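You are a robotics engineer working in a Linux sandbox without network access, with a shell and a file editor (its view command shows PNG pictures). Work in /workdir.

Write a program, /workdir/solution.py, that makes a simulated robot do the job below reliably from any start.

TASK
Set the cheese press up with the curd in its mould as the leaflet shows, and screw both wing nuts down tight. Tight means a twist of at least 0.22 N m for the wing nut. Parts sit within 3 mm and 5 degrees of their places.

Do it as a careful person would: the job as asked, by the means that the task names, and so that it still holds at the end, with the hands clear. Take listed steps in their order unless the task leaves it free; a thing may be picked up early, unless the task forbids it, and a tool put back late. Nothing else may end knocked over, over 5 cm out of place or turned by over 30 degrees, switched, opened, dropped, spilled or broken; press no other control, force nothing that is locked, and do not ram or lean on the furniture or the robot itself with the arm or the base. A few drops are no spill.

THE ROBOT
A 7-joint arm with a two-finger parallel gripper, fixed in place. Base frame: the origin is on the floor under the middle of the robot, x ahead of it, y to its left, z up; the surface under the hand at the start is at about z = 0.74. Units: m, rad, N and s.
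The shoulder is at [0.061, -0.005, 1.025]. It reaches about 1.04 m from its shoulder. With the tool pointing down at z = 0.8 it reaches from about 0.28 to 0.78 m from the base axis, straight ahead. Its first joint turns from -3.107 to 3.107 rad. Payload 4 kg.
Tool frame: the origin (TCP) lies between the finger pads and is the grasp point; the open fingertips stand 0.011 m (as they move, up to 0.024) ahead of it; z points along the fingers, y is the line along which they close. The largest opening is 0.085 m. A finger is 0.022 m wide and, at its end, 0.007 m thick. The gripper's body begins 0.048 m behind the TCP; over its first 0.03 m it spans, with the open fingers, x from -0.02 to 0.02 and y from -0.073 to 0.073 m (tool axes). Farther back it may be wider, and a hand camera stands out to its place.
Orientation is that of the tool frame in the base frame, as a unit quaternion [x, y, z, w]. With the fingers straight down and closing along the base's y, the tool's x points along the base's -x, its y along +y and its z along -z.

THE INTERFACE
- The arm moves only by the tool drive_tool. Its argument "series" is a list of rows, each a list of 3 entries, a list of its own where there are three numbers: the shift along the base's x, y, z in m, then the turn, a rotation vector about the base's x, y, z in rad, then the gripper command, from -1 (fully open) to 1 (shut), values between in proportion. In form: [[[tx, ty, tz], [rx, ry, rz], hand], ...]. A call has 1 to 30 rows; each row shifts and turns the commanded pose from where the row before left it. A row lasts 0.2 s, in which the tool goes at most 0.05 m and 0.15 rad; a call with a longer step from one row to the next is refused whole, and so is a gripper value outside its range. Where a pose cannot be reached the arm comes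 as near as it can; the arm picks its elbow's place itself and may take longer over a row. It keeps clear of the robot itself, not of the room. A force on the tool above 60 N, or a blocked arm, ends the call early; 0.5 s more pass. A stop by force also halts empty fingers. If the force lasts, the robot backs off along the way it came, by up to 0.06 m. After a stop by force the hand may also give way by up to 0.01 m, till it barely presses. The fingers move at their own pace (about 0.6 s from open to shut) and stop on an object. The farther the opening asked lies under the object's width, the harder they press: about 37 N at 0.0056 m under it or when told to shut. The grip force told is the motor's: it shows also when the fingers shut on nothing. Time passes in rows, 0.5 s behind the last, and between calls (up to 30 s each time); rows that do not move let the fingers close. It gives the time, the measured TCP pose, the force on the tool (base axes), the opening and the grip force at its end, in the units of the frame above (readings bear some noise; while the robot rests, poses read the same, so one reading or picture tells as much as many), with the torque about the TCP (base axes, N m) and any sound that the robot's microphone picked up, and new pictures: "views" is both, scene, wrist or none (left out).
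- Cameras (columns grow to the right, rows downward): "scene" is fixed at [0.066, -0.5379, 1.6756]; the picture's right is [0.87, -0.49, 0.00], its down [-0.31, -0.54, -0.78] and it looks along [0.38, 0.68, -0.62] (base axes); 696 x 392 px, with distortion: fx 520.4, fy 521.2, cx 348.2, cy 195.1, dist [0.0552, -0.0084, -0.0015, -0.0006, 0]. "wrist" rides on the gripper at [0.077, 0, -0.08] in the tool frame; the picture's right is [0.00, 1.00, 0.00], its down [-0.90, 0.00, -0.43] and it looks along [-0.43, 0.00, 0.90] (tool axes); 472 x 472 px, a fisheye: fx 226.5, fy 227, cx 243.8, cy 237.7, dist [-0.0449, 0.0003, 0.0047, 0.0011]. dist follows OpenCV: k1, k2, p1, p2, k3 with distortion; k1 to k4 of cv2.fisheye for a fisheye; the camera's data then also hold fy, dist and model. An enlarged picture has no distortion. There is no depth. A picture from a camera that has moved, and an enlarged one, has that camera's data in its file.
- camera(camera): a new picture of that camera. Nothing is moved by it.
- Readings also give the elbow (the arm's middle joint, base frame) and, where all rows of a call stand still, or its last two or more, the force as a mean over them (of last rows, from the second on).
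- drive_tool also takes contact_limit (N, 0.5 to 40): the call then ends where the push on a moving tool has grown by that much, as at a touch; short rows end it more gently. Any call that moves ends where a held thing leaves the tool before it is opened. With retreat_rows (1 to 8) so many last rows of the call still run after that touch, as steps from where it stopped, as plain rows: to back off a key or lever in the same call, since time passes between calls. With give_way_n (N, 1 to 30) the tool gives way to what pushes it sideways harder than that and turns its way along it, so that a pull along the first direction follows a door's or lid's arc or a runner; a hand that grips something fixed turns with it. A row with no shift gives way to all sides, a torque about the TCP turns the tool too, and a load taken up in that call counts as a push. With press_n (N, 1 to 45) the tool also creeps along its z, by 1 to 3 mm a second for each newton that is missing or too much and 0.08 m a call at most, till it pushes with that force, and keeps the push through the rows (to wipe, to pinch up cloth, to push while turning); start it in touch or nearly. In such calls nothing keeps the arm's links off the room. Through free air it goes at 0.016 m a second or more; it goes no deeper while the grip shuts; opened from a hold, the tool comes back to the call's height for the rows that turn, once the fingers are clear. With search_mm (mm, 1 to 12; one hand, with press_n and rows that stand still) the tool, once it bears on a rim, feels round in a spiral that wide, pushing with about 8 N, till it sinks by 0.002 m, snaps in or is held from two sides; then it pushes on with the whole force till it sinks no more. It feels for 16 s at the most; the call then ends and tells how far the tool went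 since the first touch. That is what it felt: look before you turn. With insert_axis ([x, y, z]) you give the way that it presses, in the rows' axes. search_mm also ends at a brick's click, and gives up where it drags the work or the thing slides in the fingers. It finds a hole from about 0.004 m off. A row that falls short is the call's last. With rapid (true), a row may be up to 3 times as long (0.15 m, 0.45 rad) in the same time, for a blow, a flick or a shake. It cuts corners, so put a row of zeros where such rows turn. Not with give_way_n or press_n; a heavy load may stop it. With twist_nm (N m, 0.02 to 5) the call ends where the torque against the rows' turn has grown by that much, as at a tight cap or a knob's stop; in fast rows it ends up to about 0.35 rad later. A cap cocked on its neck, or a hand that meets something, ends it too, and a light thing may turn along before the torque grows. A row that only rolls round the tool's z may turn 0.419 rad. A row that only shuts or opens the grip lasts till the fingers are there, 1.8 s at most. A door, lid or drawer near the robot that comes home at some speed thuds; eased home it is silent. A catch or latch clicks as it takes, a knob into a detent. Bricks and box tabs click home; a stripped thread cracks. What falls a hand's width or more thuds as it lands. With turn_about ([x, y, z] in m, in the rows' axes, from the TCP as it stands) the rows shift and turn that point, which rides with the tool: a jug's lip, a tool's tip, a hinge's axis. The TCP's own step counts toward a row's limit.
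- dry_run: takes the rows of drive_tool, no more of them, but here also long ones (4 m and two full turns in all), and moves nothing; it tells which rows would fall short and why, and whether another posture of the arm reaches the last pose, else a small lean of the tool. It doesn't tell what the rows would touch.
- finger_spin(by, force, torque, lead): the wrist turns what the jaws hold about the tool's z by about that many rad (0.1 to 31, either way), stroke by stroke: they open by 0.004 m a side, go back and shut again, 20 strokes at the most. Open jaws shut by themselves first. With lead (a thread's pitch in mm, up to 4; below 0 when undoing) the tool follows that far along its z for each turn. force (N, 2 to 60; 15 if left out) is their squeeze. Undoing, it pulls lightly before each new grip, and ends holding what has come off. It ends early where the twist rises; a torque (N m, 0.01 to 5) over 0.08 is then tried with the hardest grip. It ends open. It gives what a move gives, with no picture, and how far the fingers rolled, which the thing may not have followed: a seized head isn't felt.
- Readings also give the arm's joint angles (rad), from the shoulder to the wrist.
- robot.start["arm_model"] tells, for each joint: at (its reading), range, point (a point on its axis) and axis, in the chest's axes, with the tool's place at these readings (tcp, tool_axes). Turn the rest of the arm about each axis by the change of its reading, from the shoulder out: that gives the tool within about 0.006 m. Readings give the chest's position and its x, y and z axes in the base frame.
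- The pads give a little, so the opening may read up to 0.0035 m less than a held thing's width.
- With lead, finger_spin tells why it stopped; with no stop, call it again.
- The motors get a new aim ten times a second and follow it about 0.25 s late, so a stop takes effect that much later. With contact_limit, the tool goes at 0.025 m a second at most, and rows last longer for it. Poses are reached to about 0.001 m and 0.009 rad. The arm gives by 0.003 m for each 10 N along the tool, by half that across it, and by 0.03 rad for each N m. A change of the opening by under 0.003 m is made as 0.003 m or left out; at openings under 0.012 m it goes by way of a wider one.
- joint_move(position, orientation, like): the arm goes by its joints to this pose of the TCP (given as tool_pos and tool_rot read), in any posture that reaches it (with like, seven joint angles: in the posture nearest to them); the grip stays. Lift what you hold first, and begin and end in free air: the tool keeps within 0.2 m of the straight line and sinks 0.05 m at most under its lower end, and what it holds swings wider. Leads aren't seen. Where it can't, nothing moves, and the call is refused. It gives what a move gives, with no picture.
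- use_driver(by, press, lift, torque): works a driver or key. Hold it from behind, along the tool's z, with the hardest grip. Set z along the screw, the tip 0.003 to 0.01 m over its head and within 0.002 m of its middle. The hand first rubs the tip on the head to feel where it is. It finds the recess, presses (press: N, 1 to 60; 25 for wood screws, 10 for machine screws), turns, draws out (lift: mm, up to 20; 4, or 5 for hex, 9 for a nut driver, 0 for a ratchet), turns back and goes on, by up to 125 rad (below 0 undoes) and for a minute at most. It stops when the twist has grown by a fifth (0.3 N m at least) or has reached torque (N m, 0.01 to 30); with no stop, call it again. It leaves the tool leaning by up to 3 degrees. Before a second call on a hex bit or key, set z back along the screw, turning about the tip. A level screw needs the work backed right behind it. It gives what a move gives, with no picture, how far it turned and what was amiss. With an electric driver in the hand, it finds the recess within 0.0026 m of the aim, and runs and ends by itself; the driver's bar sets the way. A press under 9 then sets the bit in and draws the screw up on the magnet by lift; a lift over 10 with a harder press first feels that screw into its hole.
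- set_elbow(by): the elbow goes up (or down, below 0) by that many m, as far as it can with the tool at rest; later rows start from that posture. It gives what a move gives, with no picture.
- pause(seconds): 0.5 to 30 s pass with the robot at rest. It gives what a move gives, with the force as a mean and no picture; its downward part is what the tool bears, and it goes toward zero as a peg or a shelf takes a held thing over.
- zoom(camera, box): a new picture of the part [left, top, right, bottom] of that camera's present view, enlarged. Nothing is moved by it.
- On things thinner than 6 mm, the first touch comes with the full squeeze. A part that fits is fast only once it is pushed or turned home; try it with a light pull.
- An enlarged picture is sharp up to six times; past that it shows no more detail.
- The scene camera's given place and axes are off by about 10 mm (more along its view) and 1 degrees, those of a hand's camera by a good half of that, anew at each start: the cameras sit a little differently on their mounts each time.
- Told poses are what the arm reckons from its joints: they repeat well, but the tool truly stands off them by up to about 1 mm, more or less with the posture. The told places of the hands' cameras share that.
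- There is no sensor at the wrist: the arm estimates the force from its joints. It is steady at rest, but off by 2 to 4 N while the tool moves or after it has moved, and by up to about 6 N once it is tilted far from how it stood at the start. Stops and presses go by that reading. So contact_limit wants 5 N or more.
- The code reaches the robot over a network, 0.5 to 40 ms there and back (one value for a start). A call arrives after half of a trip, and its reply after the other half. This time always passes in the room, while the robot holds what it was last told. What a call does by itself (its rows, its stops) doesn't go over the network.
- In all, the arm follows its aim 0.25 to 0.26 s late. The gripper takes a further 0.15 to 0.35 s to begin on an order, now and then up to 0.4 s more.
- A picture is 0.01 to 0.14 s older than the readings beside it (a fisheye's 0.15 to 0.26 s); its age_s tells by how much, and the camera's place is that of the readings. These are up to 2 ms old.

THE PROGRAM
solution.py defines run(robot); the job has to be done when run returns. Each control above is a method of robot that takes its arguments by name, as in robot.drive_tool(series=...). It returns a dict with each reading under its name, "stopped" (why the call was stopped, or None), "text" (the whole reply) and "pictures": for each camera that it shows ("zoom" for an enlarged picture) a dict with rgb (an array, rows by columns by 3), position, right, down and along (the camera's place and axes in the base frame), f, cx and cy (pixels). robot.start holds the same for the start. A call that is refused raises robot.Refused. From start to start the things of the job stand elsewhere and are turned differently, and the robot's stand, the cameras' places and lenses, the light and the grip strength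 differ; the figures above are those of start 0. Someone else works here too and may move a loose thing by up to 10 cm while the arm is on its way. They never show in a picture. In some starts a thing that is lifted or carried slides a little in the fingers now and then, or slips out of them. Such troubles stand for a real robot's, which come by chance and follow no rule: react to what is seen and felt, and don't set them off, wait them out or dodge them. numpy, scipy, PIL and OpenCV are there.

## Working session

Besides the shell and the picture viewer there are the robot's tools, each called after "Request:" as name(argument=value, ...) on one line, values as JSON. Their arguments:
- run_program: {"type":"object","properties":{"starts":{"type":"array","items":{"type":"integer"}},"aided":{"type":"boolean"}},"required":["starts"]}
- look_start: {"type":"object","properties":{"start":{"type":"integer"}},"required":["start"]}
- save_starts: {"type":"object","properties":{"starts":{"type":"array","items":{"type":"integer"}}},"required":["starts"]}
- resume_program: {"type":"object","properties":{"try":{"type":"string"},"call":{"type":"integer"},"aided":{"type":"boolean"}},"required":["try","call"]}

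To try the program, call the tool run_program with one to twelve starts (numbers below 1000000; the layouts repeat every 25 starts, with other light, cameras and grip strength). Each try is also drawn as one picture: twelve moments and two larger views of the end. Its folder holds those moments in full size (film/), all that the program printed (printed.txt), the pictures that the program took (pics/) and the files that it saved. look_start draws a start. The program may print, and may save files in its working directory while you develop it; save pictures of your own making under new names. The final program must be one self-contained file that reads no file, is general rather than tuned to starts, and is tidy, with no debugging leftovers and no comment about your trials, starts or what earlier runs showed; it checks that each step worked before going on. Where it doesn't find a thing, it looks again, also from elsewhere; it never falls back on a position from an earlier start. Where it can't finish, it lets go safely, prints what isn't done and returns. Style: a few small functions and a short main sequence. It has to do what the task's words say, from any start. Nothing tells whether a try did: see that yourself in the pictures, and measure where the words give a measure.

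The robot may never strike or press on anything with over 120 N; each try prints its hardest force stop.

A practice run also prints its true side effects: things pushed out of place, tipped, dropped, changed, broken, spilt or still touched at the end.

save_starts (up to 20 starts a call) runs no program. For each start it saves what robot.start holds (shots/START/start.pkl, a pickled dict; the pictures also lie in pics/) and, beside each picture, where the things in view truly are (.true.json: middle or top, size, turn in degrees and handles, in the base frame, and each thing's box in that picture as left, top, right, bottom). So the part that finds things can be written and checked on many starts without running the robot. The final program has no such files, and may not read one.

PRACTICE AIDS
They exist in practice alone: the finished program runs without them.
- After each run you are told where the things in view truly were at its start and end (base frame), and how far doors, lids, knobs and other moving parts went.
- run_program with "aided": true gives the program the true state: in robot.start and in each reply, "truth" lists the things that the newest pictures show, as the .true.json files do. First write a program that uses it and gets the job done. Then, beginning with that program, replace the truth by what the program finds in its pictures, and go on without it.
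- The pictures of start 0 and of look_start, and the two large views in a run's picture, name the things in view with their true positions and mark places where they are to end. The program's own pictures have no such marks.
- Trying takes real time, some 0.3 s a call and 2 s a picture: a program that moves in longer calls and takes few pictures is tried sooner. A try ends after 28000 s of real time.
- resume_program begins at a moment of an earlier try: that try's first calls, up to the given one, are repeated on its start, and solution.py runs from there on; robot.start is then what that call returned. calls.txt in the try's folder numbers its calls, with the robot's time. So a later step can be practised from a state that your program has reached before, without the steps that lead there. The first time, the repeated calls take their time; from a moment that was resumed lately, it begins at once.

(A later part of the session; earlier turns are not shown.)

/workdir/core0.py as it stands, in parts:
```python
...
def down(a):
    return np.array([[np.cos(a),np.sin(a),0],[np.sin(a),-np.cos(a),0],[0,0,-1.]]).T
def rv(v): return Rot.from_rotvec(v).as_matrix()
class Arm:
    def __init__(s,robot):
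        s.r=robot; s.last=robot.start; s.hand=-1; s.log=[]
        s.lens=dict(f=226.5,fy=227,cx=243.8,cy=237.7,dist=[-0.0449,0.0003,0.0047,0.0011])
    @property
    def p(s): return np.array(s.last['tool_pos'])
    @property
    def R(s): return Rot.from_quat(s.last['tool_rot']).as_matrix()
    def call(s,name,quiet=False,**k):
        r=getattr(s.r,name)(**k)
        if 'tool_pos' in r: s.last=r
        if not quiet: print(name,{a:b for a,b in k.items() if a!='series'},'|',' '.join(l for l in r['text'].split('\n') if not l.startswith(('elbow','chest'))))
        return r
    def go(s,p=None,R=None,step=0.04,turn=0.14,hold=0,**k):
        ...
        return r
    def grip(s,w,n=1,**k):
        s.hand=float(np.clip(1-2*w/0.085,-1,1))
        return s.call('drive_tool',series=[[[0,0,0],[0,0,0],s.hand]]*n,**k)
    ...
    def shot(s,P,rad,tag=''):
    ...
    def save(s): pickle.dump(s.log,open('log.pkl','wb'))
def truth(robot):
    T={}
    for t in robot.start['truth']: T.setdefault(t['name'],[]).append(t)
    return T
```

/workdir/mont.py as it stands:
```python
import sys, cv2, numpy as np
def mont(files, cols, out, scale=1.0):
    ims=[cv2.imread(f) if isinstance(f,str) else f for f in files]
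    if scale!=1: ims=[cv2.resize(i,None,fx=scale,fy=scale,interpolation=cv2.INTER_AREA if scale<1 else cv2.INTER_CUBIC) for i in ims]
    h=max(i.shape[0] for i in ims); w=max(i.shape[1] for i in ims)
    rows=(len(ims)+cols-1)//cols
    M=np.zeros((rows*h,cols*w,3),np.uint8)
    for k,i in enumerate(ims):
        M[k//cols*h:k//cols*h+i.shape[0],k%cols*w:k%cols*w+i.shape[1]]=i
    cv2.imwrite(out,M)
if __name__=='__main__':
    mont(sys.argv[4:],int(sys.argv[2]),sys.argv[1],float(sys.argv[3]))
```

View /tmp/a.png

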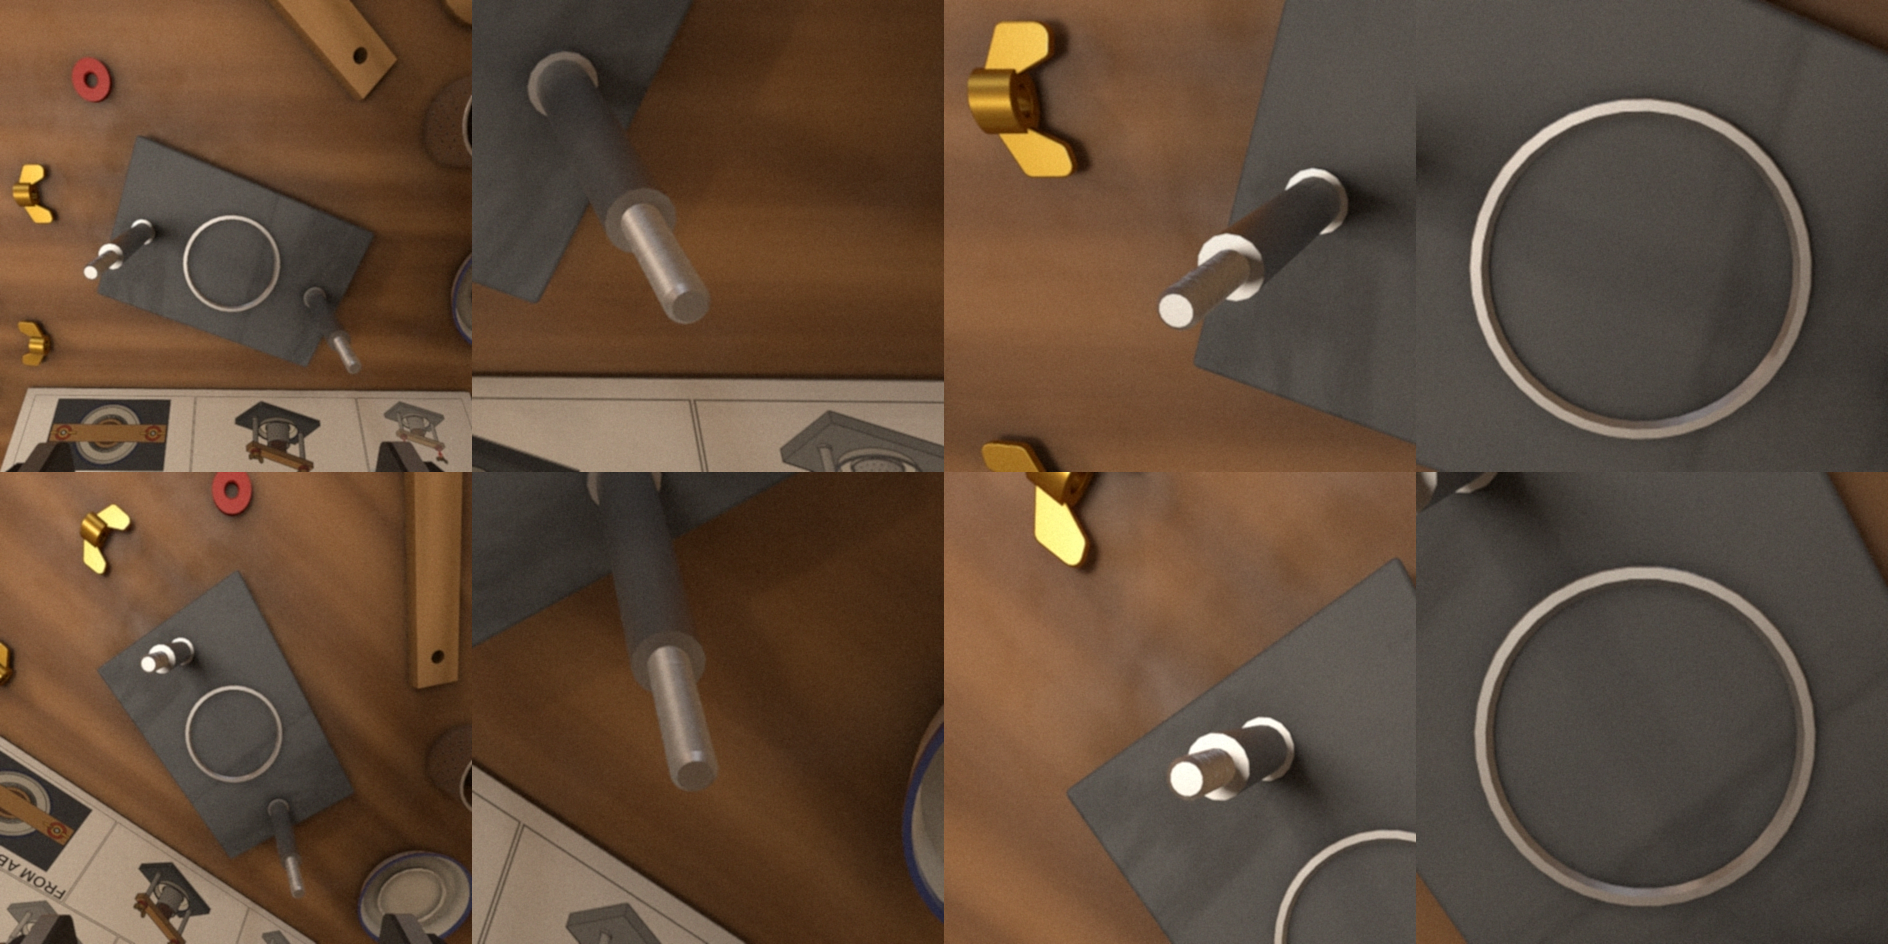

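View /tmp/b.png

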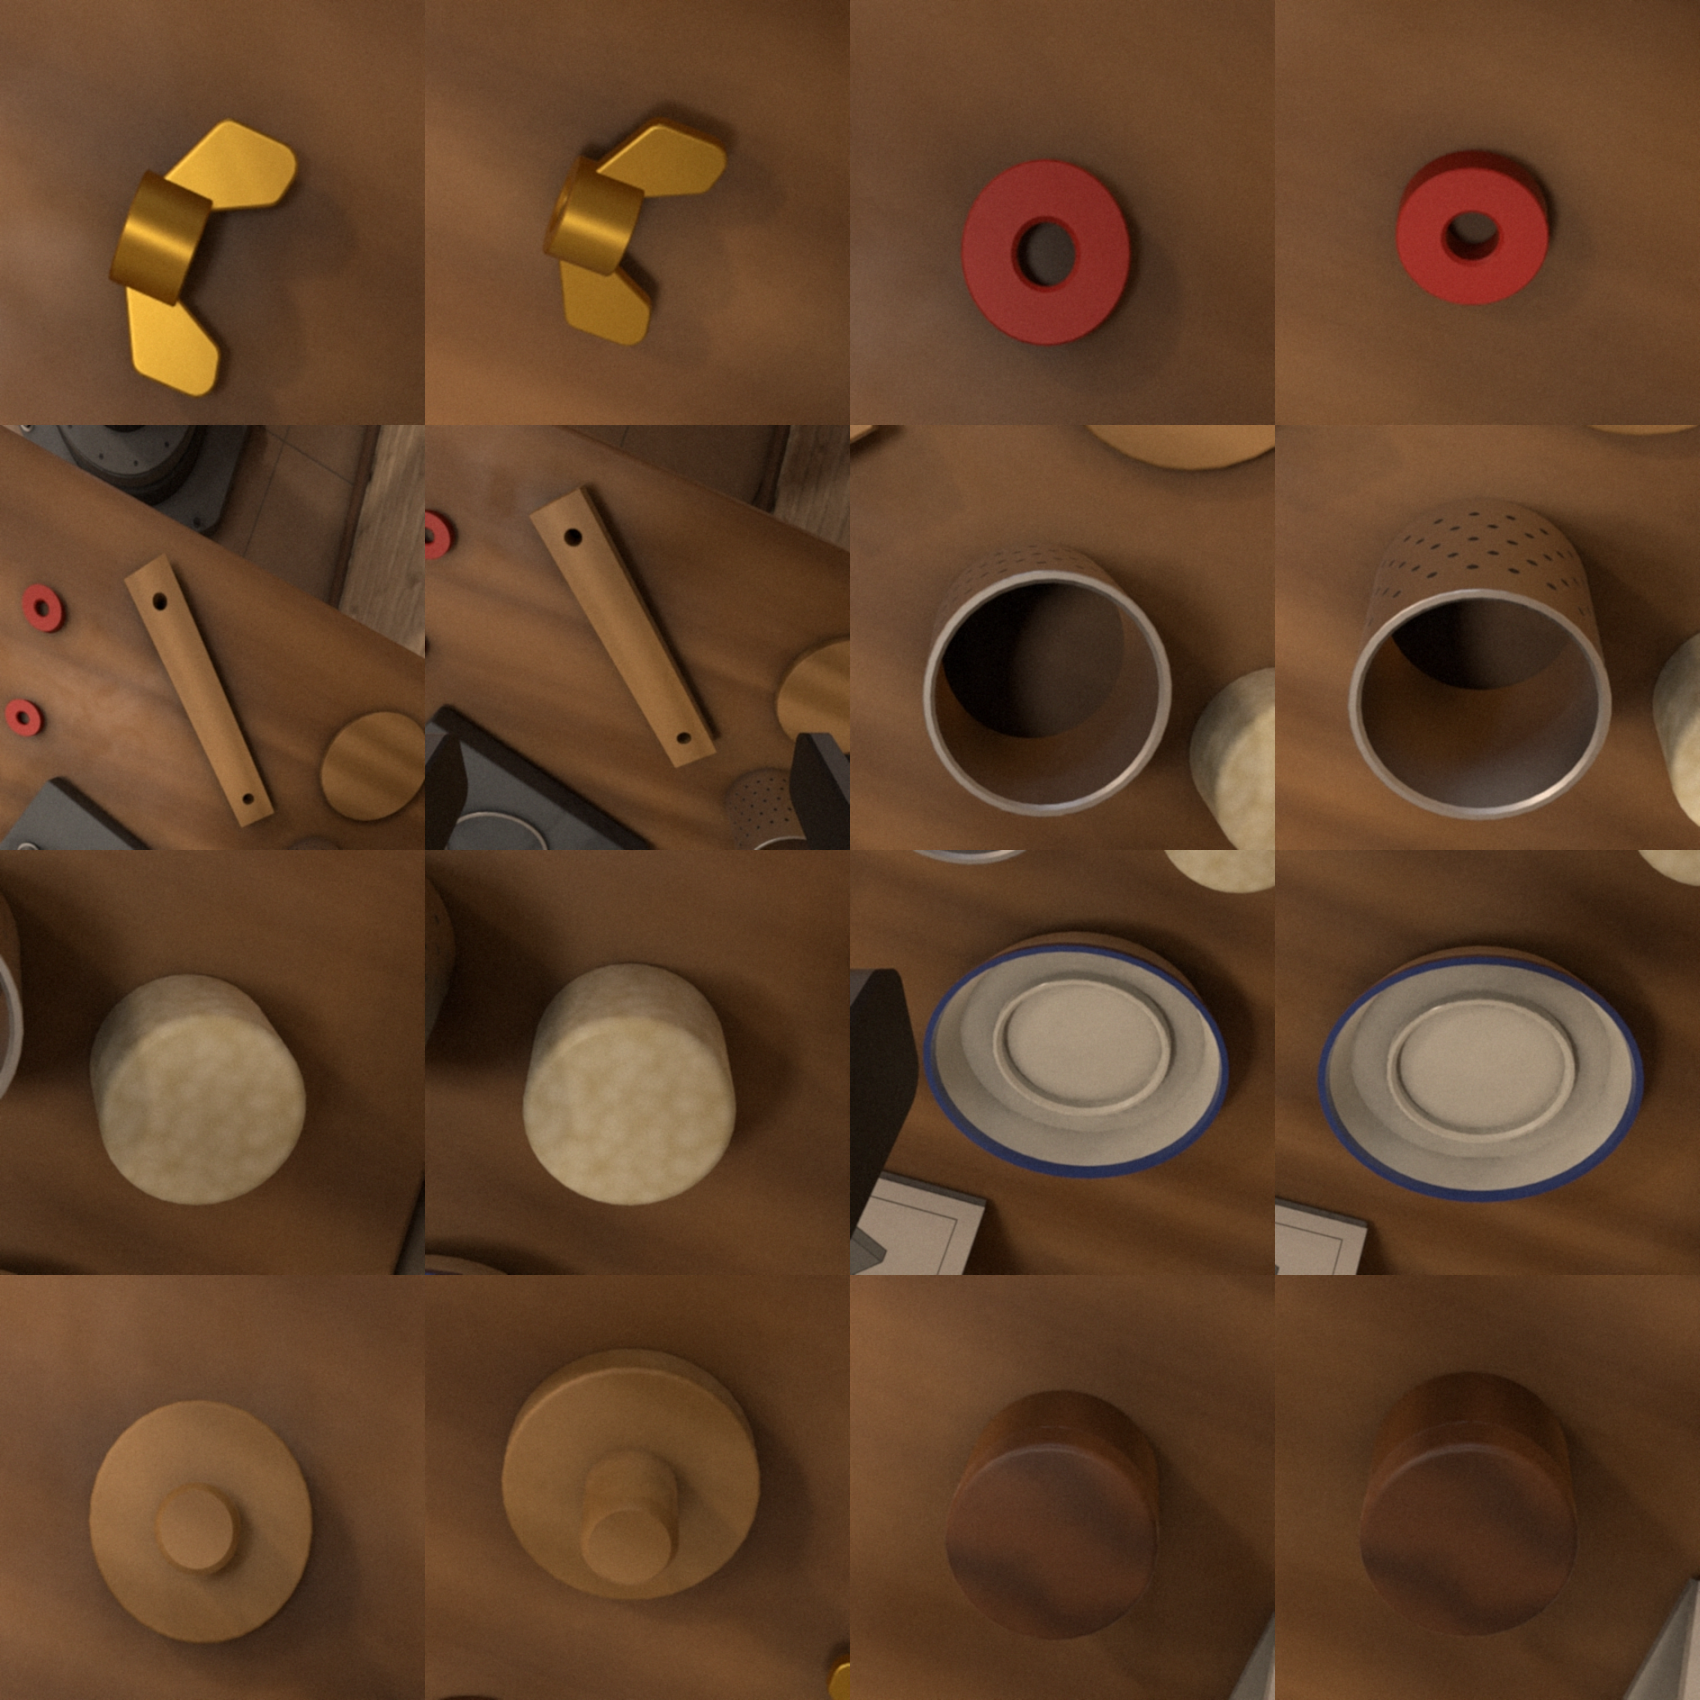

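```bash
cd /workdir; cat > vis0.py <<'E'
import numpy as np, cv2, pickle
from scipy.spatial.transform import Rotation as Rot
from scipy.optimize import least_squares
np.set_printoptions(precision=4, suppress=True, linewidth=160)
def rv(v): return Rot.from_rotvec(v).as_matrix()
def rz(a): return rv([0,0,a])
def campose(p,cal):
    R=np.array([p['right'],p['down'],p['along']]).T
    u,_,v=np.linalg.svd(R); R=u@v
    return p['position']+R@cal[:3], R@rv(cal[3:6])
def proj(p,cal,X):
    c,R=campose(p,cal); v=(X-c)@R
    return p['f']*v[...,:2]/v[...,2:]+[p['cx'],p['cy']]
def onplane(p,cal,uv,z):
    c,R=campose(p,cal); uv=np.array(uv,float)
    d=np.concatenate([(uv-[p['cx'],p['cy']])/p['f'],np.ones(uv.shape[:-1]+(1,))],-1)@R.T
    return c+d*((z-c[2])/d[...,2:])
def circle(r,z,n=60,x=0,y=0):
    a=np.arange(n)*2*np.pi/n
    return np.c_[x+r*np.cos(a),y+r*np.sin(a),np.full(n,z)], np.c_[np.cos(a),np.sin(a),0*a]
def ortho(p,cal,c,half,res,yaw=0):
    g=np.arange(-half,half,res); X,Y=np.meshgrid(g,-g)
    P=np.stack([X,Y,0*X],-1)@rz(yaw).T+c
    uv=proj(p,cal,P).astype(np.float32)
    return cv2.remap(p['rgb'],uv[...,0],uv[...,1],cv2.INTER_CUBIC)
def find(p,cal,P,N,w,pol=0):
    if 'sm' not in p: p['sm']=cv2.GaussianBlur(p['rgb'].astype(np.float32),(0,0),1.0)
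    uv=proj(p,cal,P); T=np.cross(N,[0,0,1]); t=proj(p,cal,P+1e-4*T)-uv; n=np.c_[t[:,1],-t[:,0]]; n/=np.linalg.norm(n,axis=1)[:,None]
    n*=np.sign(((proj(p,cal,P+1e-4*N)-uv)*n).sum(1))[:,None]
    s=np.arange(-w,w+.01,.5); q=(uv[:,None]+n[:,None]*s[:,None]).astype(np.float32)
    pr=cv2.remap(p['sm'],q[...,0],q[...,1],cv2.INTER_CUBIC,borderMode=cv2.BORDER_REPLICATE)
    g=np.gradient(pr,axis=1); m=np.linalg.norm(g,axis=2) if pol==0 else -pol*g.sum(2)
    k=np.clip(m.argmax(1),1,len(s)-2); i=np.arange(len(k)); a,b,c=m[i,k-1],m[i,k],m[i,k+1]
    off=s[k]+.25*np.clip((a-c)/(a-2*b+c-1e-9),-1,1)
    ok=(b>1.5)&(uv>3).all(1)&(uv<468).all(1)&(k>1)&(k<len(s)-2)
    return uv+n*off[:,None],n,ok
def fit(model,x0,ws,free=None,prior=None):
    x=np.array(x0,float); free=np.arange(len(x)) if free is None else np.array(free)
    for w in ws:
        obs=[find(p,cal,P,N,w,pol) for p,cal,P,N,pol in model(x)]
        def res(y):
            z=x.copy(); z[free]=y
            r=[(((proj(p,cal,P)-q)*n).sum(1)*ok) for (p,cal,P,N,pol),(q,n,ok) in zip(model(z),obs)]
            if prior is not None: r.append(prior(z))
            return np.concatenate(r)
        s=least_squares(res,x[free],loss='cauchy',f_scale=max(.7,w/6),x_scale=1e-3,diff_step=None); x[free]=s.x
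    return x,s.fun
def draw(model,x):
    out={}
    for p,cal,P,N,pol in model(x):
        im=out.setdefault(id(p),p['rgb'][...,::-1].copy())
        for u in proj(p,cal,P): cv2.circle(im,tuple(int(round(a*16)) for a in u),10,(0,255,0),-1,cv2.LINE_AA,4)
    return list(out.values())
E
cat > t1.py <<'E'
from vis0 import *
from mont import mont
L=pickle.load(open('runs/003_start0/log.pkl','rb'))
print(L[0]['keys'])
for p in L[:16:4]:
    c,R=campose(p,np.zeros(6)); print(p['tool_R'].T@(c-p['tool_pos']), p['position'])
cal=np.zeros(6)
mont([ortho(L[i],cal,[.631,.327,.758],.11,.0005,np.radians(69))[...,::-1] for i in (0,4,8,12)],4,'/tmp/a.png')
for i,uv in ((1,(214,304)),(2,(232,310)),(5,(222,301)),(6,(242,306))): print(onplane(L[i],cal,uv,.892))
E
python3 t1.py; grep -o "joint angles: \[[^]]*\]" runs/003_start0/printed.txt | head -30 | tail -20
```

```text
['stopped', 'text', '1.84 times; it has an f, cx and cy of its own', 'truth', 'pictures']
[ 0.0767  0.0001 -0.0809] [0.557  0.3268 1.0905]
[ 0.0769 -0.0008 -0.0812] [0.5734 0.2815 1.0905]
[ 0.0764  0.0001 -0.0811] [0.5844 0.3837 1.09  ]
[ 0.0764 -0.0002 -0.0811] [0.458  0.274  1.0393]
[0.6595 0.3894 0.892 ]
[0.6084 0.2563 0.892 ]
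[0.6601 0.3925 0.892 ]
[0.6089 0.2591 0.892 ]
joint angles: [0.347, 1.127, -1.368, 0.394, 1.215, 1.901, 1.484]
joint angles: [-0.087, 1.026, -1.637, 1.522, 1.396, 1.497, 1.965]
joint angles: [-0.098, 1.035, -1.641, 1.314, 1.065, 1.756, 1.859]
joint angles: [-0.037, 1.22, -1.543, 0.862, 1.281, 1.785, 2.684]
joint angles: [-0.311, 1.206, -1.649, 1.473, 1.216, 1.679, 2.346]
joint angles: [-0.028, 1.199, -1.59, 1.138, 1.236, 1.735, 2.398]
joint angles: [-0.227, 1.173, -1.662, 1.653, 1.169, 1.621, 2.086]
joint angles: [0.264, 1.187, -1.536, 1.018, 1.222, 1.742, 2.238]
joint angles: [0.112, 1.15, -1.602, 1.538, 1.152, 1.613, 1.876]
joint angles: [0.778, 1.264, -1.353, 0.019, 1.351, 1.871, 2.745]
joint angles: [0.525, 1.204, -1.428, 0.733, 1.218, 1.744, 2.276]
joint angles: [0.819, 1.272, -1.319, 0.079, 1.297, 1.843, 2.646]
joint angles: [0.909, 1.302, -1.347, 0.035, 1.339, 1.829, 2.594]
joint angles: [0.915, 1.302, -1.344, 0.021, 1.34, 1.829, 2.604]
joint angles: [0.581, 1.265, -1.342, 0.637, 1.391, 1.508, 2.34]
joint angles: [-0.099, 0.995, -1.574, 1.309, 1.011, 1.712, 1.892]
joint angles: [-0.005, 1.299, -1.801, 0.459, 1.656, 1.913, 3.056]
joint angles: [-0.393, 1.269, -1.693, 1.201, 1.333, 1.787, 2.69]
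joint angles: [-0.082, 1.325, -1.813, 0.55, 1.649, 1.908, 3.061]
joint angles: [-0.206, 1.326, -1.744, 0.731, 1.529, 1.864, 2.985]
```

View /tmp/a.png

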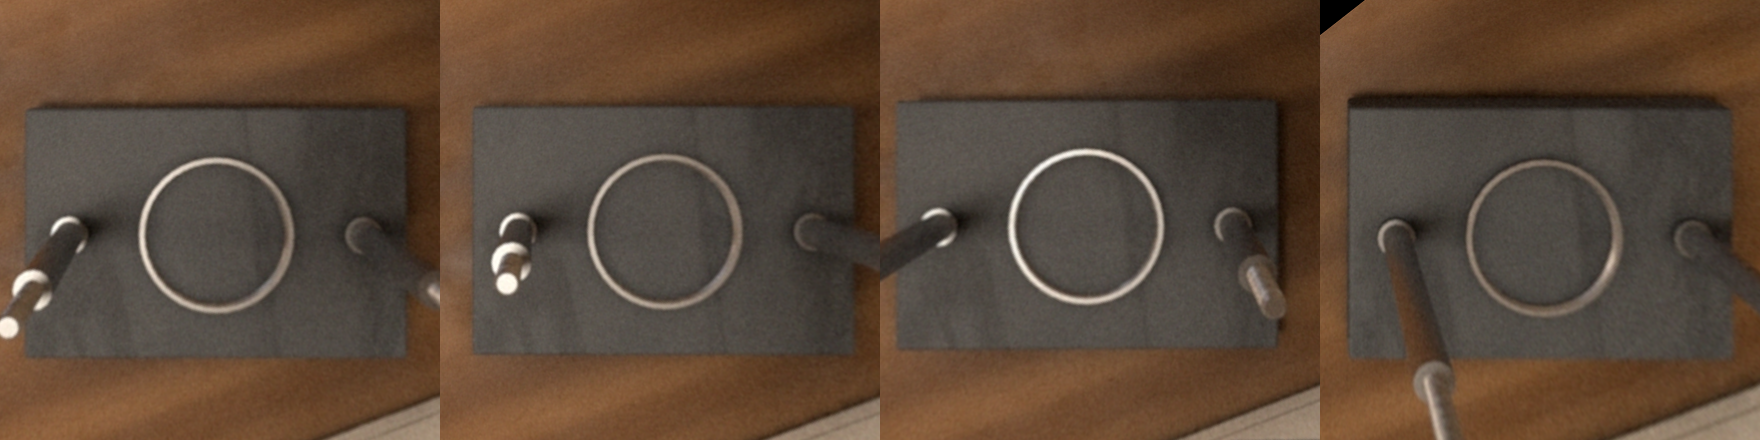

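```bash
cd /workdir; cat > t2.py <<'E'
from vis0 import *
from mont import mont
L=pickle.load(open('runs/003_start0/log.pkl','rb'))
def rect(a,b,z,n=15):
    t=np.linspace(-.85,.85,n); P=[];N=[]
    for s in (1,-1):
        P+=[np.c_[t*a,0*t+s*b,0*t+z],np.c_[0*t+s*a,t*b,0*t+z]]; N+=[np.tile([0,s,0.],(n,1)),np.tile([s,0,0.],(n,1))]
    return np.vstack(P),np.vstack(N)
def put(x,PN):
    R=rz(x[2]); return PN[0]@R.T+[x[0],x[1],0],PN[1]@R.T
# x: pose3, cal6, ro, zr, zplate, d, ztip, rtip, ri, zsh, rsh
x0=np.array([.631,.327,np.radians(69),0,0,0,0,0,0,.039,.761,.758,.074,.892,.003,.036,.857,.007])
def m1(x):
    return [(L[i],x[3:9],*put(x,circle(x[9],x[10])),1) for i in (0,4,8,12)]
x,r=fit(m1,x0,[20,12,6,3],free=[0,1,3,4,5,6,7,8,9],prior=lambda z:np.r_[z[3:6]/.005,z[6:9]/.01]); print(x,np.std(r))
def m2(x):
    o=[(L[i],x[3:9],*put(x,circle(x[9],x[10])),1) for i in (3,7,11,15)]
    for i in (0,4,8,12):
        P,N=put(x,rect(.095,.062,x[11])); c,_=campose(L[i],np.zeros(6))
        o.append((L[i],x[3:9],P,N,0))
    return o
x,r=fit(m2,x,[10,6,3],free=[0,1,2,3,4,5,6,7,8,9,10,11],prior=lambda z:np.r_[z[3:6]/.005,z[6:9]/.01]); print(x,np.std(r))
def m3(x):
    o=m2(x)
    for k in (0,4,8,12):
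        for j,s in ((1,1),(2,-1)): o.append((L[k+j],x[3:9],*put(x,circle(x[14],x[13],20,s*x[12])),0))
    return o
ims=draw(m3,x); mont(ims[8:],4,'/tmp/a.png',.8); pickle.dump(x,open('x.pkl','wb'))
E
python3 t2.py
```

```text
[ 0.6303  0.3261  1.2043  0.0009 -0.0013 -0.0147  0.0028  0.0079 -0.0008  0.0398  0.761   0.758   0.074   0.892   0.003   0.036   0.857   0.007 ] 0.49268063159328906
[ 0.6302  0.3259  1.2117  0.0002 -0.0003 -0.0029  0.0107  0.0091 -0.0022  0.0379  0.7652  0.7597  0.074   0.892   0.003   0.036   0.857   0.007 ] 0.6687979897841224
```

View /tmp/a.png

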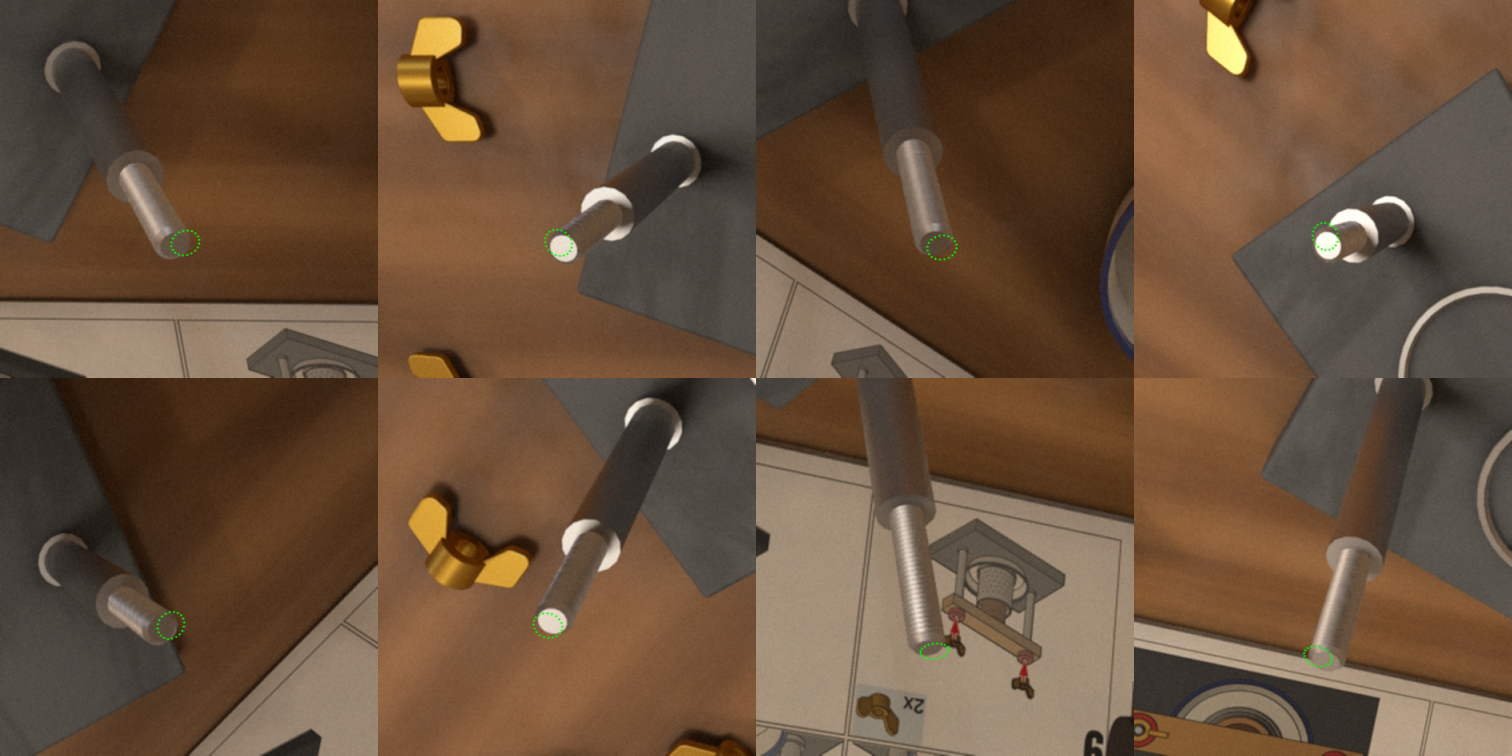

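```bash
cd /workdir; sed -i 's/^x,r=fit(m1.*//; s/^x,r=fit(m2.*//; s/^ims=draw.*//' t2.py; cat > t3.py <<'E'
from t2 import *
x=pickle.load(open('x.pkl','rb')); x[12]=.073; x[14]=.0028
pr=lambda z:np.r_[z[3:6]/.005,z[6:9]/.01]
x,r=fit(m3,x,[5,3,3,2],free=list(range(15)),prior=pr); print(x,np.std(r))
cal=x[3:9]; np.save('cal0.npy',cal)
for i in (1,2,13,14): 
    print(i,[np.round(z,4) for z in [0]])
# side view measurement: project picture onto vertical plane through the object's axis
def side(p,c,half,res=.0002):
    cam,_=campose(p,cal); d=np.array(c)-cam; d[2]=0; d/=np.linalg.norm(d); e=np.cross(d,[0,0,1])
    g=np.arange(-half,half,res); X,Y=np.meshgrid(g,-g)
    P=X[...,None]*e+Y[...,None]*[0,0,1]+c
    uv=proj(p,cal,P).astype(np.float32)
    return grid(cv2.remap(p['rgb'],uv[...,0],uv[...,1],cv2.INTER_CUBIC)[...,::-1].copy(),res)
def grid(im,res):
    im=np.ascontiguousarray(im); n=im.shape[0]; s=.005/res
    for k in range(-20,21):
        for l in range(-20,21): cv2.circle(im,(int(round(n/2+k*s)),int(round(n/2+l*s))),2 if k==0 or l==0 else 1,(0,255,0),-1)
    return im
post=put(x,circle(0,.87,1,x[12]))[0][0]
top=lambda i,c,half,yaw=0:grid(ortho(L[i],cal,np.array(c),half,half/240,yaw)[...,::-1],half/240)
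mont([side(L[13],post,.03,.000125),top(16,[.579,.175,.7485],.03),top(18,[.504,.23,.748],.02),top(28,[.663,.083,.75],.03)],4,'/tmp/a.png')
def circs(idx,c,spec,ws=[8,4,3,2]):
    for r0,z0,pol in spec:
        m=lambda y:[(L[i],cal,*circle(y[2],y[3],60,y[0],y[1]),pol) for i in idx]
        y,r=fit(m,[c[0],c[1],r0,z0],ws); print(idx,y,np.std(r))
print('ring'); circs((3,7,11,15),x,[(.038,.765,1),(.0352,.765,-1)],[3,2,2])
print('washer'); circs((18,19),[.5035,.229],[(.0125,.748,0),(.0052,.748,0)])
print('mould'); circs((22,23),[.5305,.498],[(.0285,.8,1),(.0265,.8,-1)])
print('curd'); circs((24,25),[.5295,.575],[(.0235,.778,1)])
print('dish'); circs((26,27),[.6535,.562],[(.054,.762,0),(.051,.762,1),(.031,.75,0)])
print('foll'); circs((28,29),[.6625,.082],[(.0255,.75,0),(.007,.776,0)])
print('push'); circs((30,31),[.7465,.078],[(.019,.776,0)])
print('hole'); e=np.array([np.cos(np.radians(-131)),np.sin(np.radians(-131))])*.073
for s in (1,-1): circs((20,21),np.array([.4445,.358])+s*e,[(.005,.758,-1)],[6,3,2])
E
python3 t3.py
```

```text
[ 0.6302  0.3259  1.2098  0.0015 -0.0024 -0.0034  0.0045  0.0053 -0.0022  0.0379  0.765   0.7596  0.0726  0.8912  0.003   0.036   0.857   0.007 ] 0.4399915332123795
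1 [np.int64(0)]
2 [np.int64(0)]
13 [np.int64(0)]
14 [np.int64(0)]
ring
(3, 7, 11, 15) [0.6302 0.3259 0.0379 0.7651] 0.4306829264422237
(3, 7, 11, 15) [0.6302 0.326  0.0355 0.7654] 0.31143426800076535
washer
(18, 19) [0.5038 0.2284 0.0128 0.7454] 0.23740089179146712
(18, 19) [0.5033 0.2285 0.0049 0.7459] 0.45400206798895604
mould
(22, 23) [0.5323 0.4985 0.0298 0.7936] 0.37316563838996925
(22, 23) [0.5313 0.4984 0.0271 0.7961] 0.4153623512608924
curd
(24, 25) [0.5296 0.5756 0.0246 0.7764] 0.509513944592774
dish
(26, 27) [0.6537 0.5626 0.0537 0.7639] 0.3824392633354465
(26, 27) [0.6582 0.5646 0.053  0.7542] 0.46287270464216834
(26, 27) [0.649  0.5624 0.0306 0.7558] 0.46266610524951207
foll
(28, 29) [0.6616 0.0824 0.0253 0.7518] 0.3897347257548369
(28, 29) [0.6625 0.0809 0.0075 0.7769] 0.29588582060367224
push
(30, 31) [0.7513 0.0794 0.0202 0.7651] 0.4949421479046016
hole
(20, 21) [0.397  0.3032 0.0047 0.7551] 0.3388308116522105
(20, 21) [0.4918 0.4133 0.0046 0.7556] 0.3335858432142626
```

View /tmp/a.png

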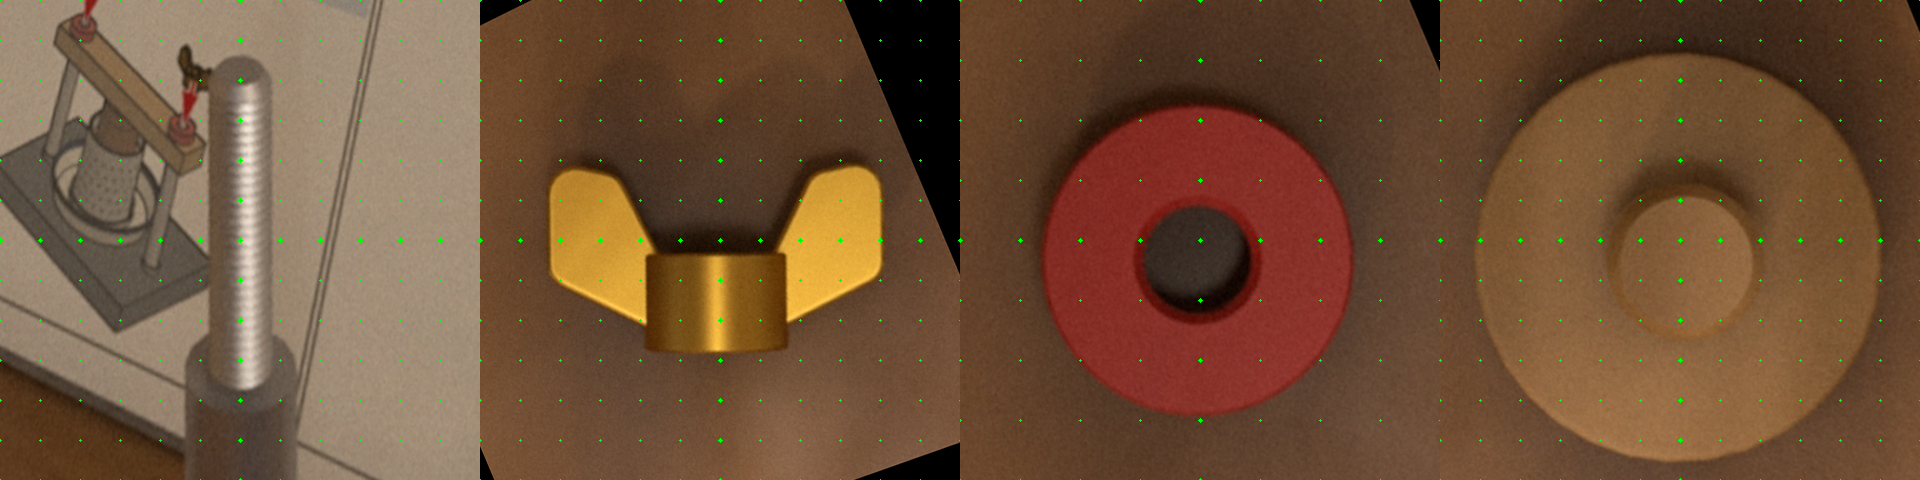

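```bash
cd /workdir; cat > t4.py <<'E'
from vis0 import *
from mont import mont
def pr(p,X):
    R=np.array([p['right'],p['down'],p['along']]).T; v=(X-p['position'])@R; k=p['dist']
    if p['model']=='fisheye':
        r=np.hypot(v[...,0],v[...,1]); th=np.arctan2(r,v[...,2]); s=th*(1+k[0]*th**2+k[1]*th**4+k[2]*th**6+k[3]*th**8)/r
        u=v[...,:2]*s[...,None]
    else:
        u=v[...,:2]/v[...,2:]; r2=(u**2).sum(-1,keepdims=True); u=u*(1+k[0]*r2+k[1]*r2**2)
    return u*[p['f'],p['fy']]+[p['cx'],p['cy']]
ims=[]
for s,c,z in ((11,'scene',.74),(12,'scene',.74),(3,'wrist',.0),(2,'wrist',.74)):
    st=pickle.load(open(f'shots/{s}/start.pkl','rb')); p=st['pictures'][c]
    X,Y=np.meshgrid(np.arange(1.1,-.1,-.0025),np.arange(1.0,-.2,-.0025),indexing='ij')
    uv=pr(p,np.stack([X,Y,0*X+z],-1)).astype(np.float32)
    im=cv2.remap(p['rgb'],uv[...,0],uv[...,1],cv2.INTER_CUBIC)[...,::-1].copy()
    for i in range(0,480,40):
        for j in range(0,480,40): cv2.circle(im,(i,j),2,(0,255,0),-1)
    ims.append(im)
mont(ims,4,'/tmp/a.png')
E
python3 t4.py
```

```text
(no output)
```

View /tmp/a.png

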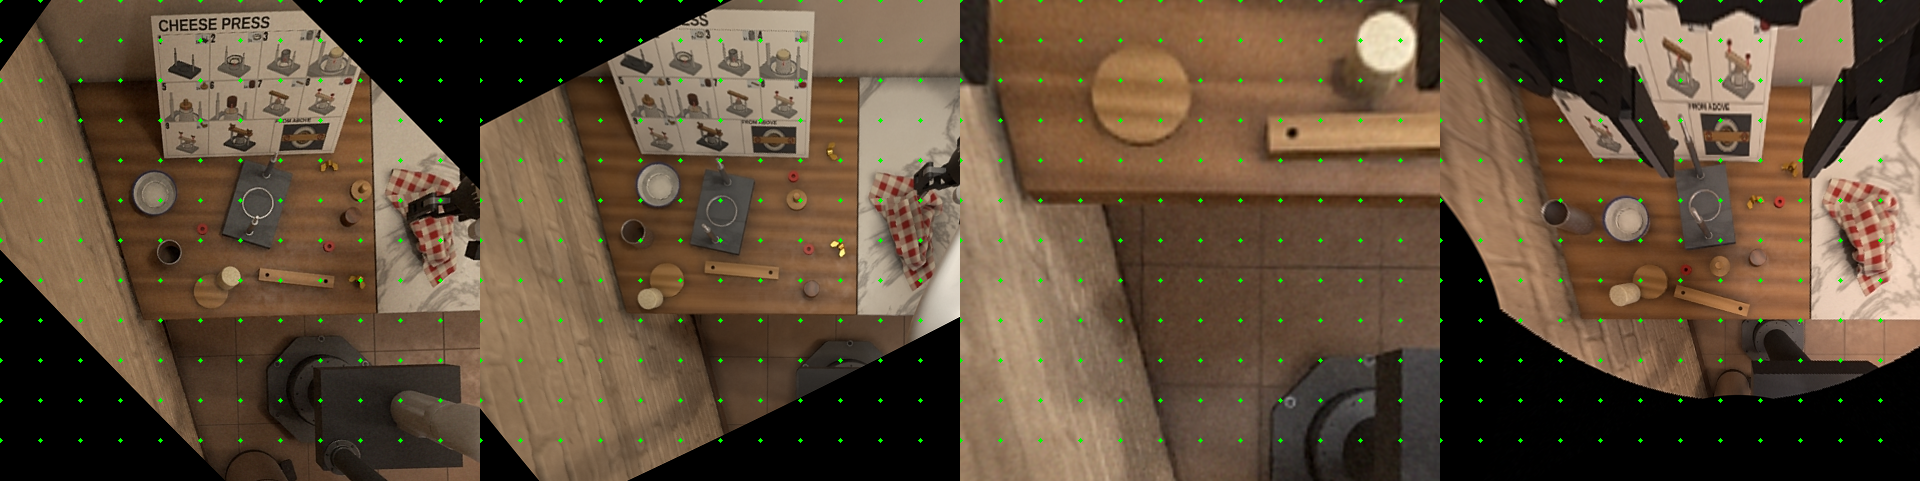

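```bash
cd /workdir; python3 - <<'E'
s=open('core0.py').read()
s=s.replace("    def grip(s,w","""    def fly(s,p,R,step=0.04,hold=0,**k):
        p=np.array(p,float); l0,a0=split(s.R); l1,a1=split(R)
        az=lambda q:np.arctan2(q[1],q[0]-0.06)
        j7=s.last['joint angles'][6]
        a0=j7+wrap(a0-az(s.p)-j7)+az(s.p); a1=wrap(a1-az(p))+az(p)
        n=int(max(1,np.ceil(np.linalg.norm(p-s.p)/step),np.ceil((abs(a1-a0)+np.linalg.norm(l1-l0))/0.14)))
        Rs=[rv(l0+(l1-l0)*t)@down(a0+(a1-a0)*t) for t in np.linspace(0,1,n+1)]
        rows=[[list((p-s.p)/n),list(Rot.from_matrix(b@a.T).as_rotvec()),s.hand] for a,b in zip(Rs,Rs[1:])]+[[[0,0,0],[0,0,0],s.hand]]*hold
        for i in range(0,len(rows),30):
            r=s.call('drive_tool',series=rows[i:i+30],**k)
            if r['stopped']: break
        return r
    def tell(s,*names):
        r=s.r.camera(camera='wrist')
        for t in r['truth']:
            if t['name'] in names: print('   TRUTH',t['name'],t['centre'],t['yaw'],t['tilt'],t['foot_top_z'])
        return r['truth']
    def scene(s,P,rad):
        p=s.r.start['pictures']['scene']; v=np.array([p['right'],p['down'],p['along']])@(np.array(P)-p['position']); u=p['f']*v[:2]/v[2]+[p['cx'],p['cy']]; h=p['f']*rad/v[2]
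        s.r.zoom(camera='scene',box=[int(u[0]-h),int(u[1]-h),int(u[0]+h),int(u[1]+h)])
    def grip(s,w""")
s=s.replace("class Arm:","""def wrap(a): return (a+np.pi)%(2*np.pi)-np.pi
def split(R):
    v=np.cross([0,0,-1.],R[:,2]); n=np.linalg.norm(v); l=v/max(n,1e-9)*np.arctan2(n,-R[2,2]); x=rv(-l)@R[:,0]
    return l,np.arctan2(x[1],x[0])
def unit(a): return np.array([np.cos(a),np.sin(a),0])
def azi(p): return np.arctan2(p[1],p[0]-0.06)
def pose(a,d=0,lean=0): return rv(np.cross([0,0,-1.],unit(d))*lean)@down(a)
class Arm:""")
s=s.replace("if not l.startswith(('elbow','chest'))))","if not l.startswith(('chest','joints allow','tool_rot'))).replace('tool_pos','p').replace('wrist_','').replace('joint angles','q').replace('gripper_force','g'))")
open('core0.py','w').write(s)
E
cat > exp.py <<'E'
def run(robot):
    A=Arm(robot); T=truth(robot)
    C=lambda n,i=0:np.array(T[n][i]['centre'])
    b=C('press base'); b[2]=0.765
    P=np.array([0.42,0.36,0.80]); A.fly(P+[0,0,.2],pose(azi(P)))
    A.grip(0.0); A.fly(P-[0,0,.03],A.R); A.go(P-[0,0,.045],step=0.001,contact_limit=6); A.call('pause',seconds=1)
    A.go(P+[0,0,.0]); A.grip(0.085); A.go(P-[0,0,.04]); A.go(P-[0,0,.055],step=0.001,contact_limit=6); A.call('pause',seconds=1)
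    A.go(P+[0,0,.2])
    d=C('whey dish'); az=azi(d); u=unit(az)
    R=pose(az,az,1.1); A.fly(d-u*.17+[0,0,.2],pose(az,az,.5)); A.fly(d-u*.17+[0,0,.06],R); A.shot(d,.07,'dish side')
    A.fly(d-u*.17+[0,0,.2],pose(az,az,.5))
    lean=0.45; R=pose(az+np.pi/2,az,lean)
    g=d-u*.0525; g[2]=.762; g=g-R[:,2]*0.011
    A.grip(0.03); A.fly(g-R[:,2]*.06,R); A.shot(d,.07,'pre'); A.go(g,step=.01); A.shot(d,.07,'at'); A.scene(d,.08); A.grip(0); A.tell('whey dish'); A.shot(d,.07,'shut')
    A.go(g+[0,0,.06],step=.02); A.tell('whey dish'); A.shot(d+[0,0,.06],.07,'lift'); A.scene(d+[0,0,.06],.08)
    A.go(g+[0,0,.06]-u*.05); A.go(g+[0,0,.19]-u*.1)
    R2=pose(np.pi/2,0,lean); off=R2@R.T@(g-[d[0],d[1],.74])
    A.fly(b+off+[0,0,.17],R2); A.go(b+off+[0,0,.01]); A.tell('whey dish'); A.shot(b,.07,'over'); A.scene(b,.08)
    A.save()
E
cat core0.py exp.py > solution.py
```

```text
(no output)
```

Request:
run_program(starts=[3], aided=true)

```text
start 3: the program ran to its end; ended at 42 s after 35 calls; force stops 0; side effects: press dish is still touched; picture: runs/004_start3/film.png
truly, at the start (base frame, m): press base middle [0.538, 0.272, 0.816], turned -95.0 degrees; whey dish middle [0.723, 0.544, 0.751], turned 171.0 degrees; cheese mould middle [0.527, 0.546, 0.77], turned 35.0 degrees; curd middle [0.408, 0.247, 0.759], turned -4.0 degrees; follower disc middle [0.602, 0.125, 0.758], turned -12.0 degrees; pusher block middle [0.498, 0.098, 0.758], turned -154.0 degrees; press bar middle [0.347, 0.247, 0.749], turned 92.0 degrees; thick washer middle [0.654, 0.195, 0.744], turned -173.0 degrees; thick washer middle [0.446, 0.023, 0.744], turned 180.0 degrees; wing nut middle [0.414, 0.16, 0.748], turned -100.0 degrees; wing nut middle [0.542, 0.03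, 0.748], turned -133.0 degrees; curd board middle [0.383, 0.45, 0.744], turned 90.0 degrees
truly, at the end (base frame, m): press base middle [0.538, 0.272, 0.816], turned -95.0 degrees; whey dish middle [0.538, 0.272, 0.787], turned 133.0 degrees; curd middle [0.408, 0.247, 0.759], turned -4.0 degrees; follower disc middle [0.602, 0.125, 0.758], turned -12.0 degrees; pusher block middle [0.498, 0.098, 0.758], turned -154.0 degrees; press bar middle [0.347, 0.247, 0.749], turned 92.0 degrees; thick washer middle [0.654, 0.195, 0.744], turned -173.0 degrees; thick washer middle [0.446, 0.023, 0.744], turned 180.0 degrees; wing nut middle [0.414, 0.16, 0.748], turned -100.0 degrees; wing nut middle [0.542, 0.03, 0.748], turned -133.0 degrees; curd board middle [0.383, 0.45, 0.744], turned 90.0 degrees; cheese press leaflet middle [0.786, 0.239, 0.873], turned -90.0 degrees; tea towel middle [0.519, -0.157, 0.76], its own corners [[0.36, -0.169, 0.741], [0.51, -0.219, 0.741], [0.615, -0.072, 0.741], [0.563, -0.111, 0.768]], 20% lying open
54, 0.183, 1.377, -0.213, 0.623, 0.164] elbow: [0.246, 0.1769, 1.3581]
drive_tool {} | time: 28.4 p: [0.5926, 0.4349, 0.9502] force: [-0.3, -0.4, 2.1] mean force: [-0.21, -0.35, 2.21] torque: [-0.16, 0.06, 0.03] width: 0.0304 g: 0.2 q: [0.785, 0.653, 0.183, 1.377, -0.213, 0.623, 0.164] elbow: [0.2459, 0.178, 1.358]
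drive_tool {} | time: 31.3 p: [0.6595, 0.4908, 0.8252] force: [-1.0, -1.7, 1.3] torque: [0.06, -0.12, 0.06] width: 0.0304 g: 0.0 q: [0.607, 1.038, -0.194, 0.997, 0.26, 0.684, 1.422] elbow: [0.3599, 0.202, 1.24]
shot 1 pre [213, 147, 370, 303] (472, 472, 3) 567.4
drive_tool {} | time: 33.0 p: [0.6784, 0.5088, 0.772] force: [-0.5, -1.3, 2.8] torque: [-0.05, 0.04, 0.15] width: 0.0304 g: 0.1 q: [0.621, 1.175, -0.19, 0.864, 0.267, 0.675, 1.428] elbow: [0.379, 0.2208, 1.1879]
shot 2 at [203, 158, 410, 366] (472, 472, 3) 348.6
drive_tool {} | time: 34.3 p: [0.6778, 0.5076, 0.7717] force: [0.3, -1.4, 3.2] mean force: [0.07, -1.12, 3.05] torque: [-0.16, 0.31, 0.24] width: 0.0041 g: 23.1 q: [0.62, 1.173, -0.19, 0.869, 0.267, 0.674, 1.428] elbow: [0.379, 0.2211, 1.189]
   TRUTH whey dish [0.722, 0.544, 0.751] 171.0 0 [0.74, 0.762]
shot 3 shut [205, 158, 412, 365] (472, 472, 3) 348.1
drive_tool {} | time: 35.7 p: [0.6787, 0.5082, 0.8318] force: [-0.6, -0.9, 0.0] torque: [-0.1, 0.04, 0.11] width: 0.0041 g: 22.3 q: [0.616, 1.103, -0.211, 0.824, 0.258, 0.792, 1.443] elbow: [0.3692, 0.2121, 1.2159]
   TRUTH whey dish [0.723, 0.544, 0.811] 172.0 0 [0.8, 0.822]
shot 4 lift [203, 157, 412, 366] (472, 472, 3) 343.8
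drive_tool {} | time: 36.7 p: [0.6404, 0.4756, 0.8321] force: [0.1, 0.0, -0.6] torque: [-0.01, 0.11, 0.14] width: 0.0041 g: 23.1 q: [0.606, 0.969, -0.173, 1.126, 0.237, 0.62, 1.419] elbow: [0.348, 0.1932, 1.2641]
drive_tool {} | time: 38.2 p: [0.6015, 0.4448, 0.9621] force: [-0.7, -0.3, 0.7] torque: [-0.24, 0.09, 0.06] width: 0.0041 g: 22.9 q: [0.572, 0.716, -0.223, 1.203, 0.22, 0.798, 1.426] elbow: [0.2939, 0.144, 1.3429]
drive_tool {} | time: 40.3 p: [0.4805, 0.2722, 0.9675] force: [0.5, 0.5, 1.3] torque: [-0.09, 0.58, 0.12] width: 0.0041 g: 22.7 q: [0.874, 0.323, 0.152, 1.852, 0.41, 0.668, 0.546] elbow: [0.1498, 0.0999, 1.4241]
drive_tool {} | time: 41.9 p: [0.4808, 0.2718, 0.807] force: [0.0, -1.1, 0.3] torque: [0.07, 0.34, 0.16] width: 0.0041 g: 23.0 q: [1.014, 0.649, 0.363, 2.039, 0.539, 0.171, 0.297] elbow: [0.2001, 0.2151, 1.3581]
   TRUTH whey dish [0.538, 0.272, 0.787] 133.0 0 [0.775, 0.798]
shot 5 over [193, 152, 384, 343] (472, 472, 3) 433.2
```

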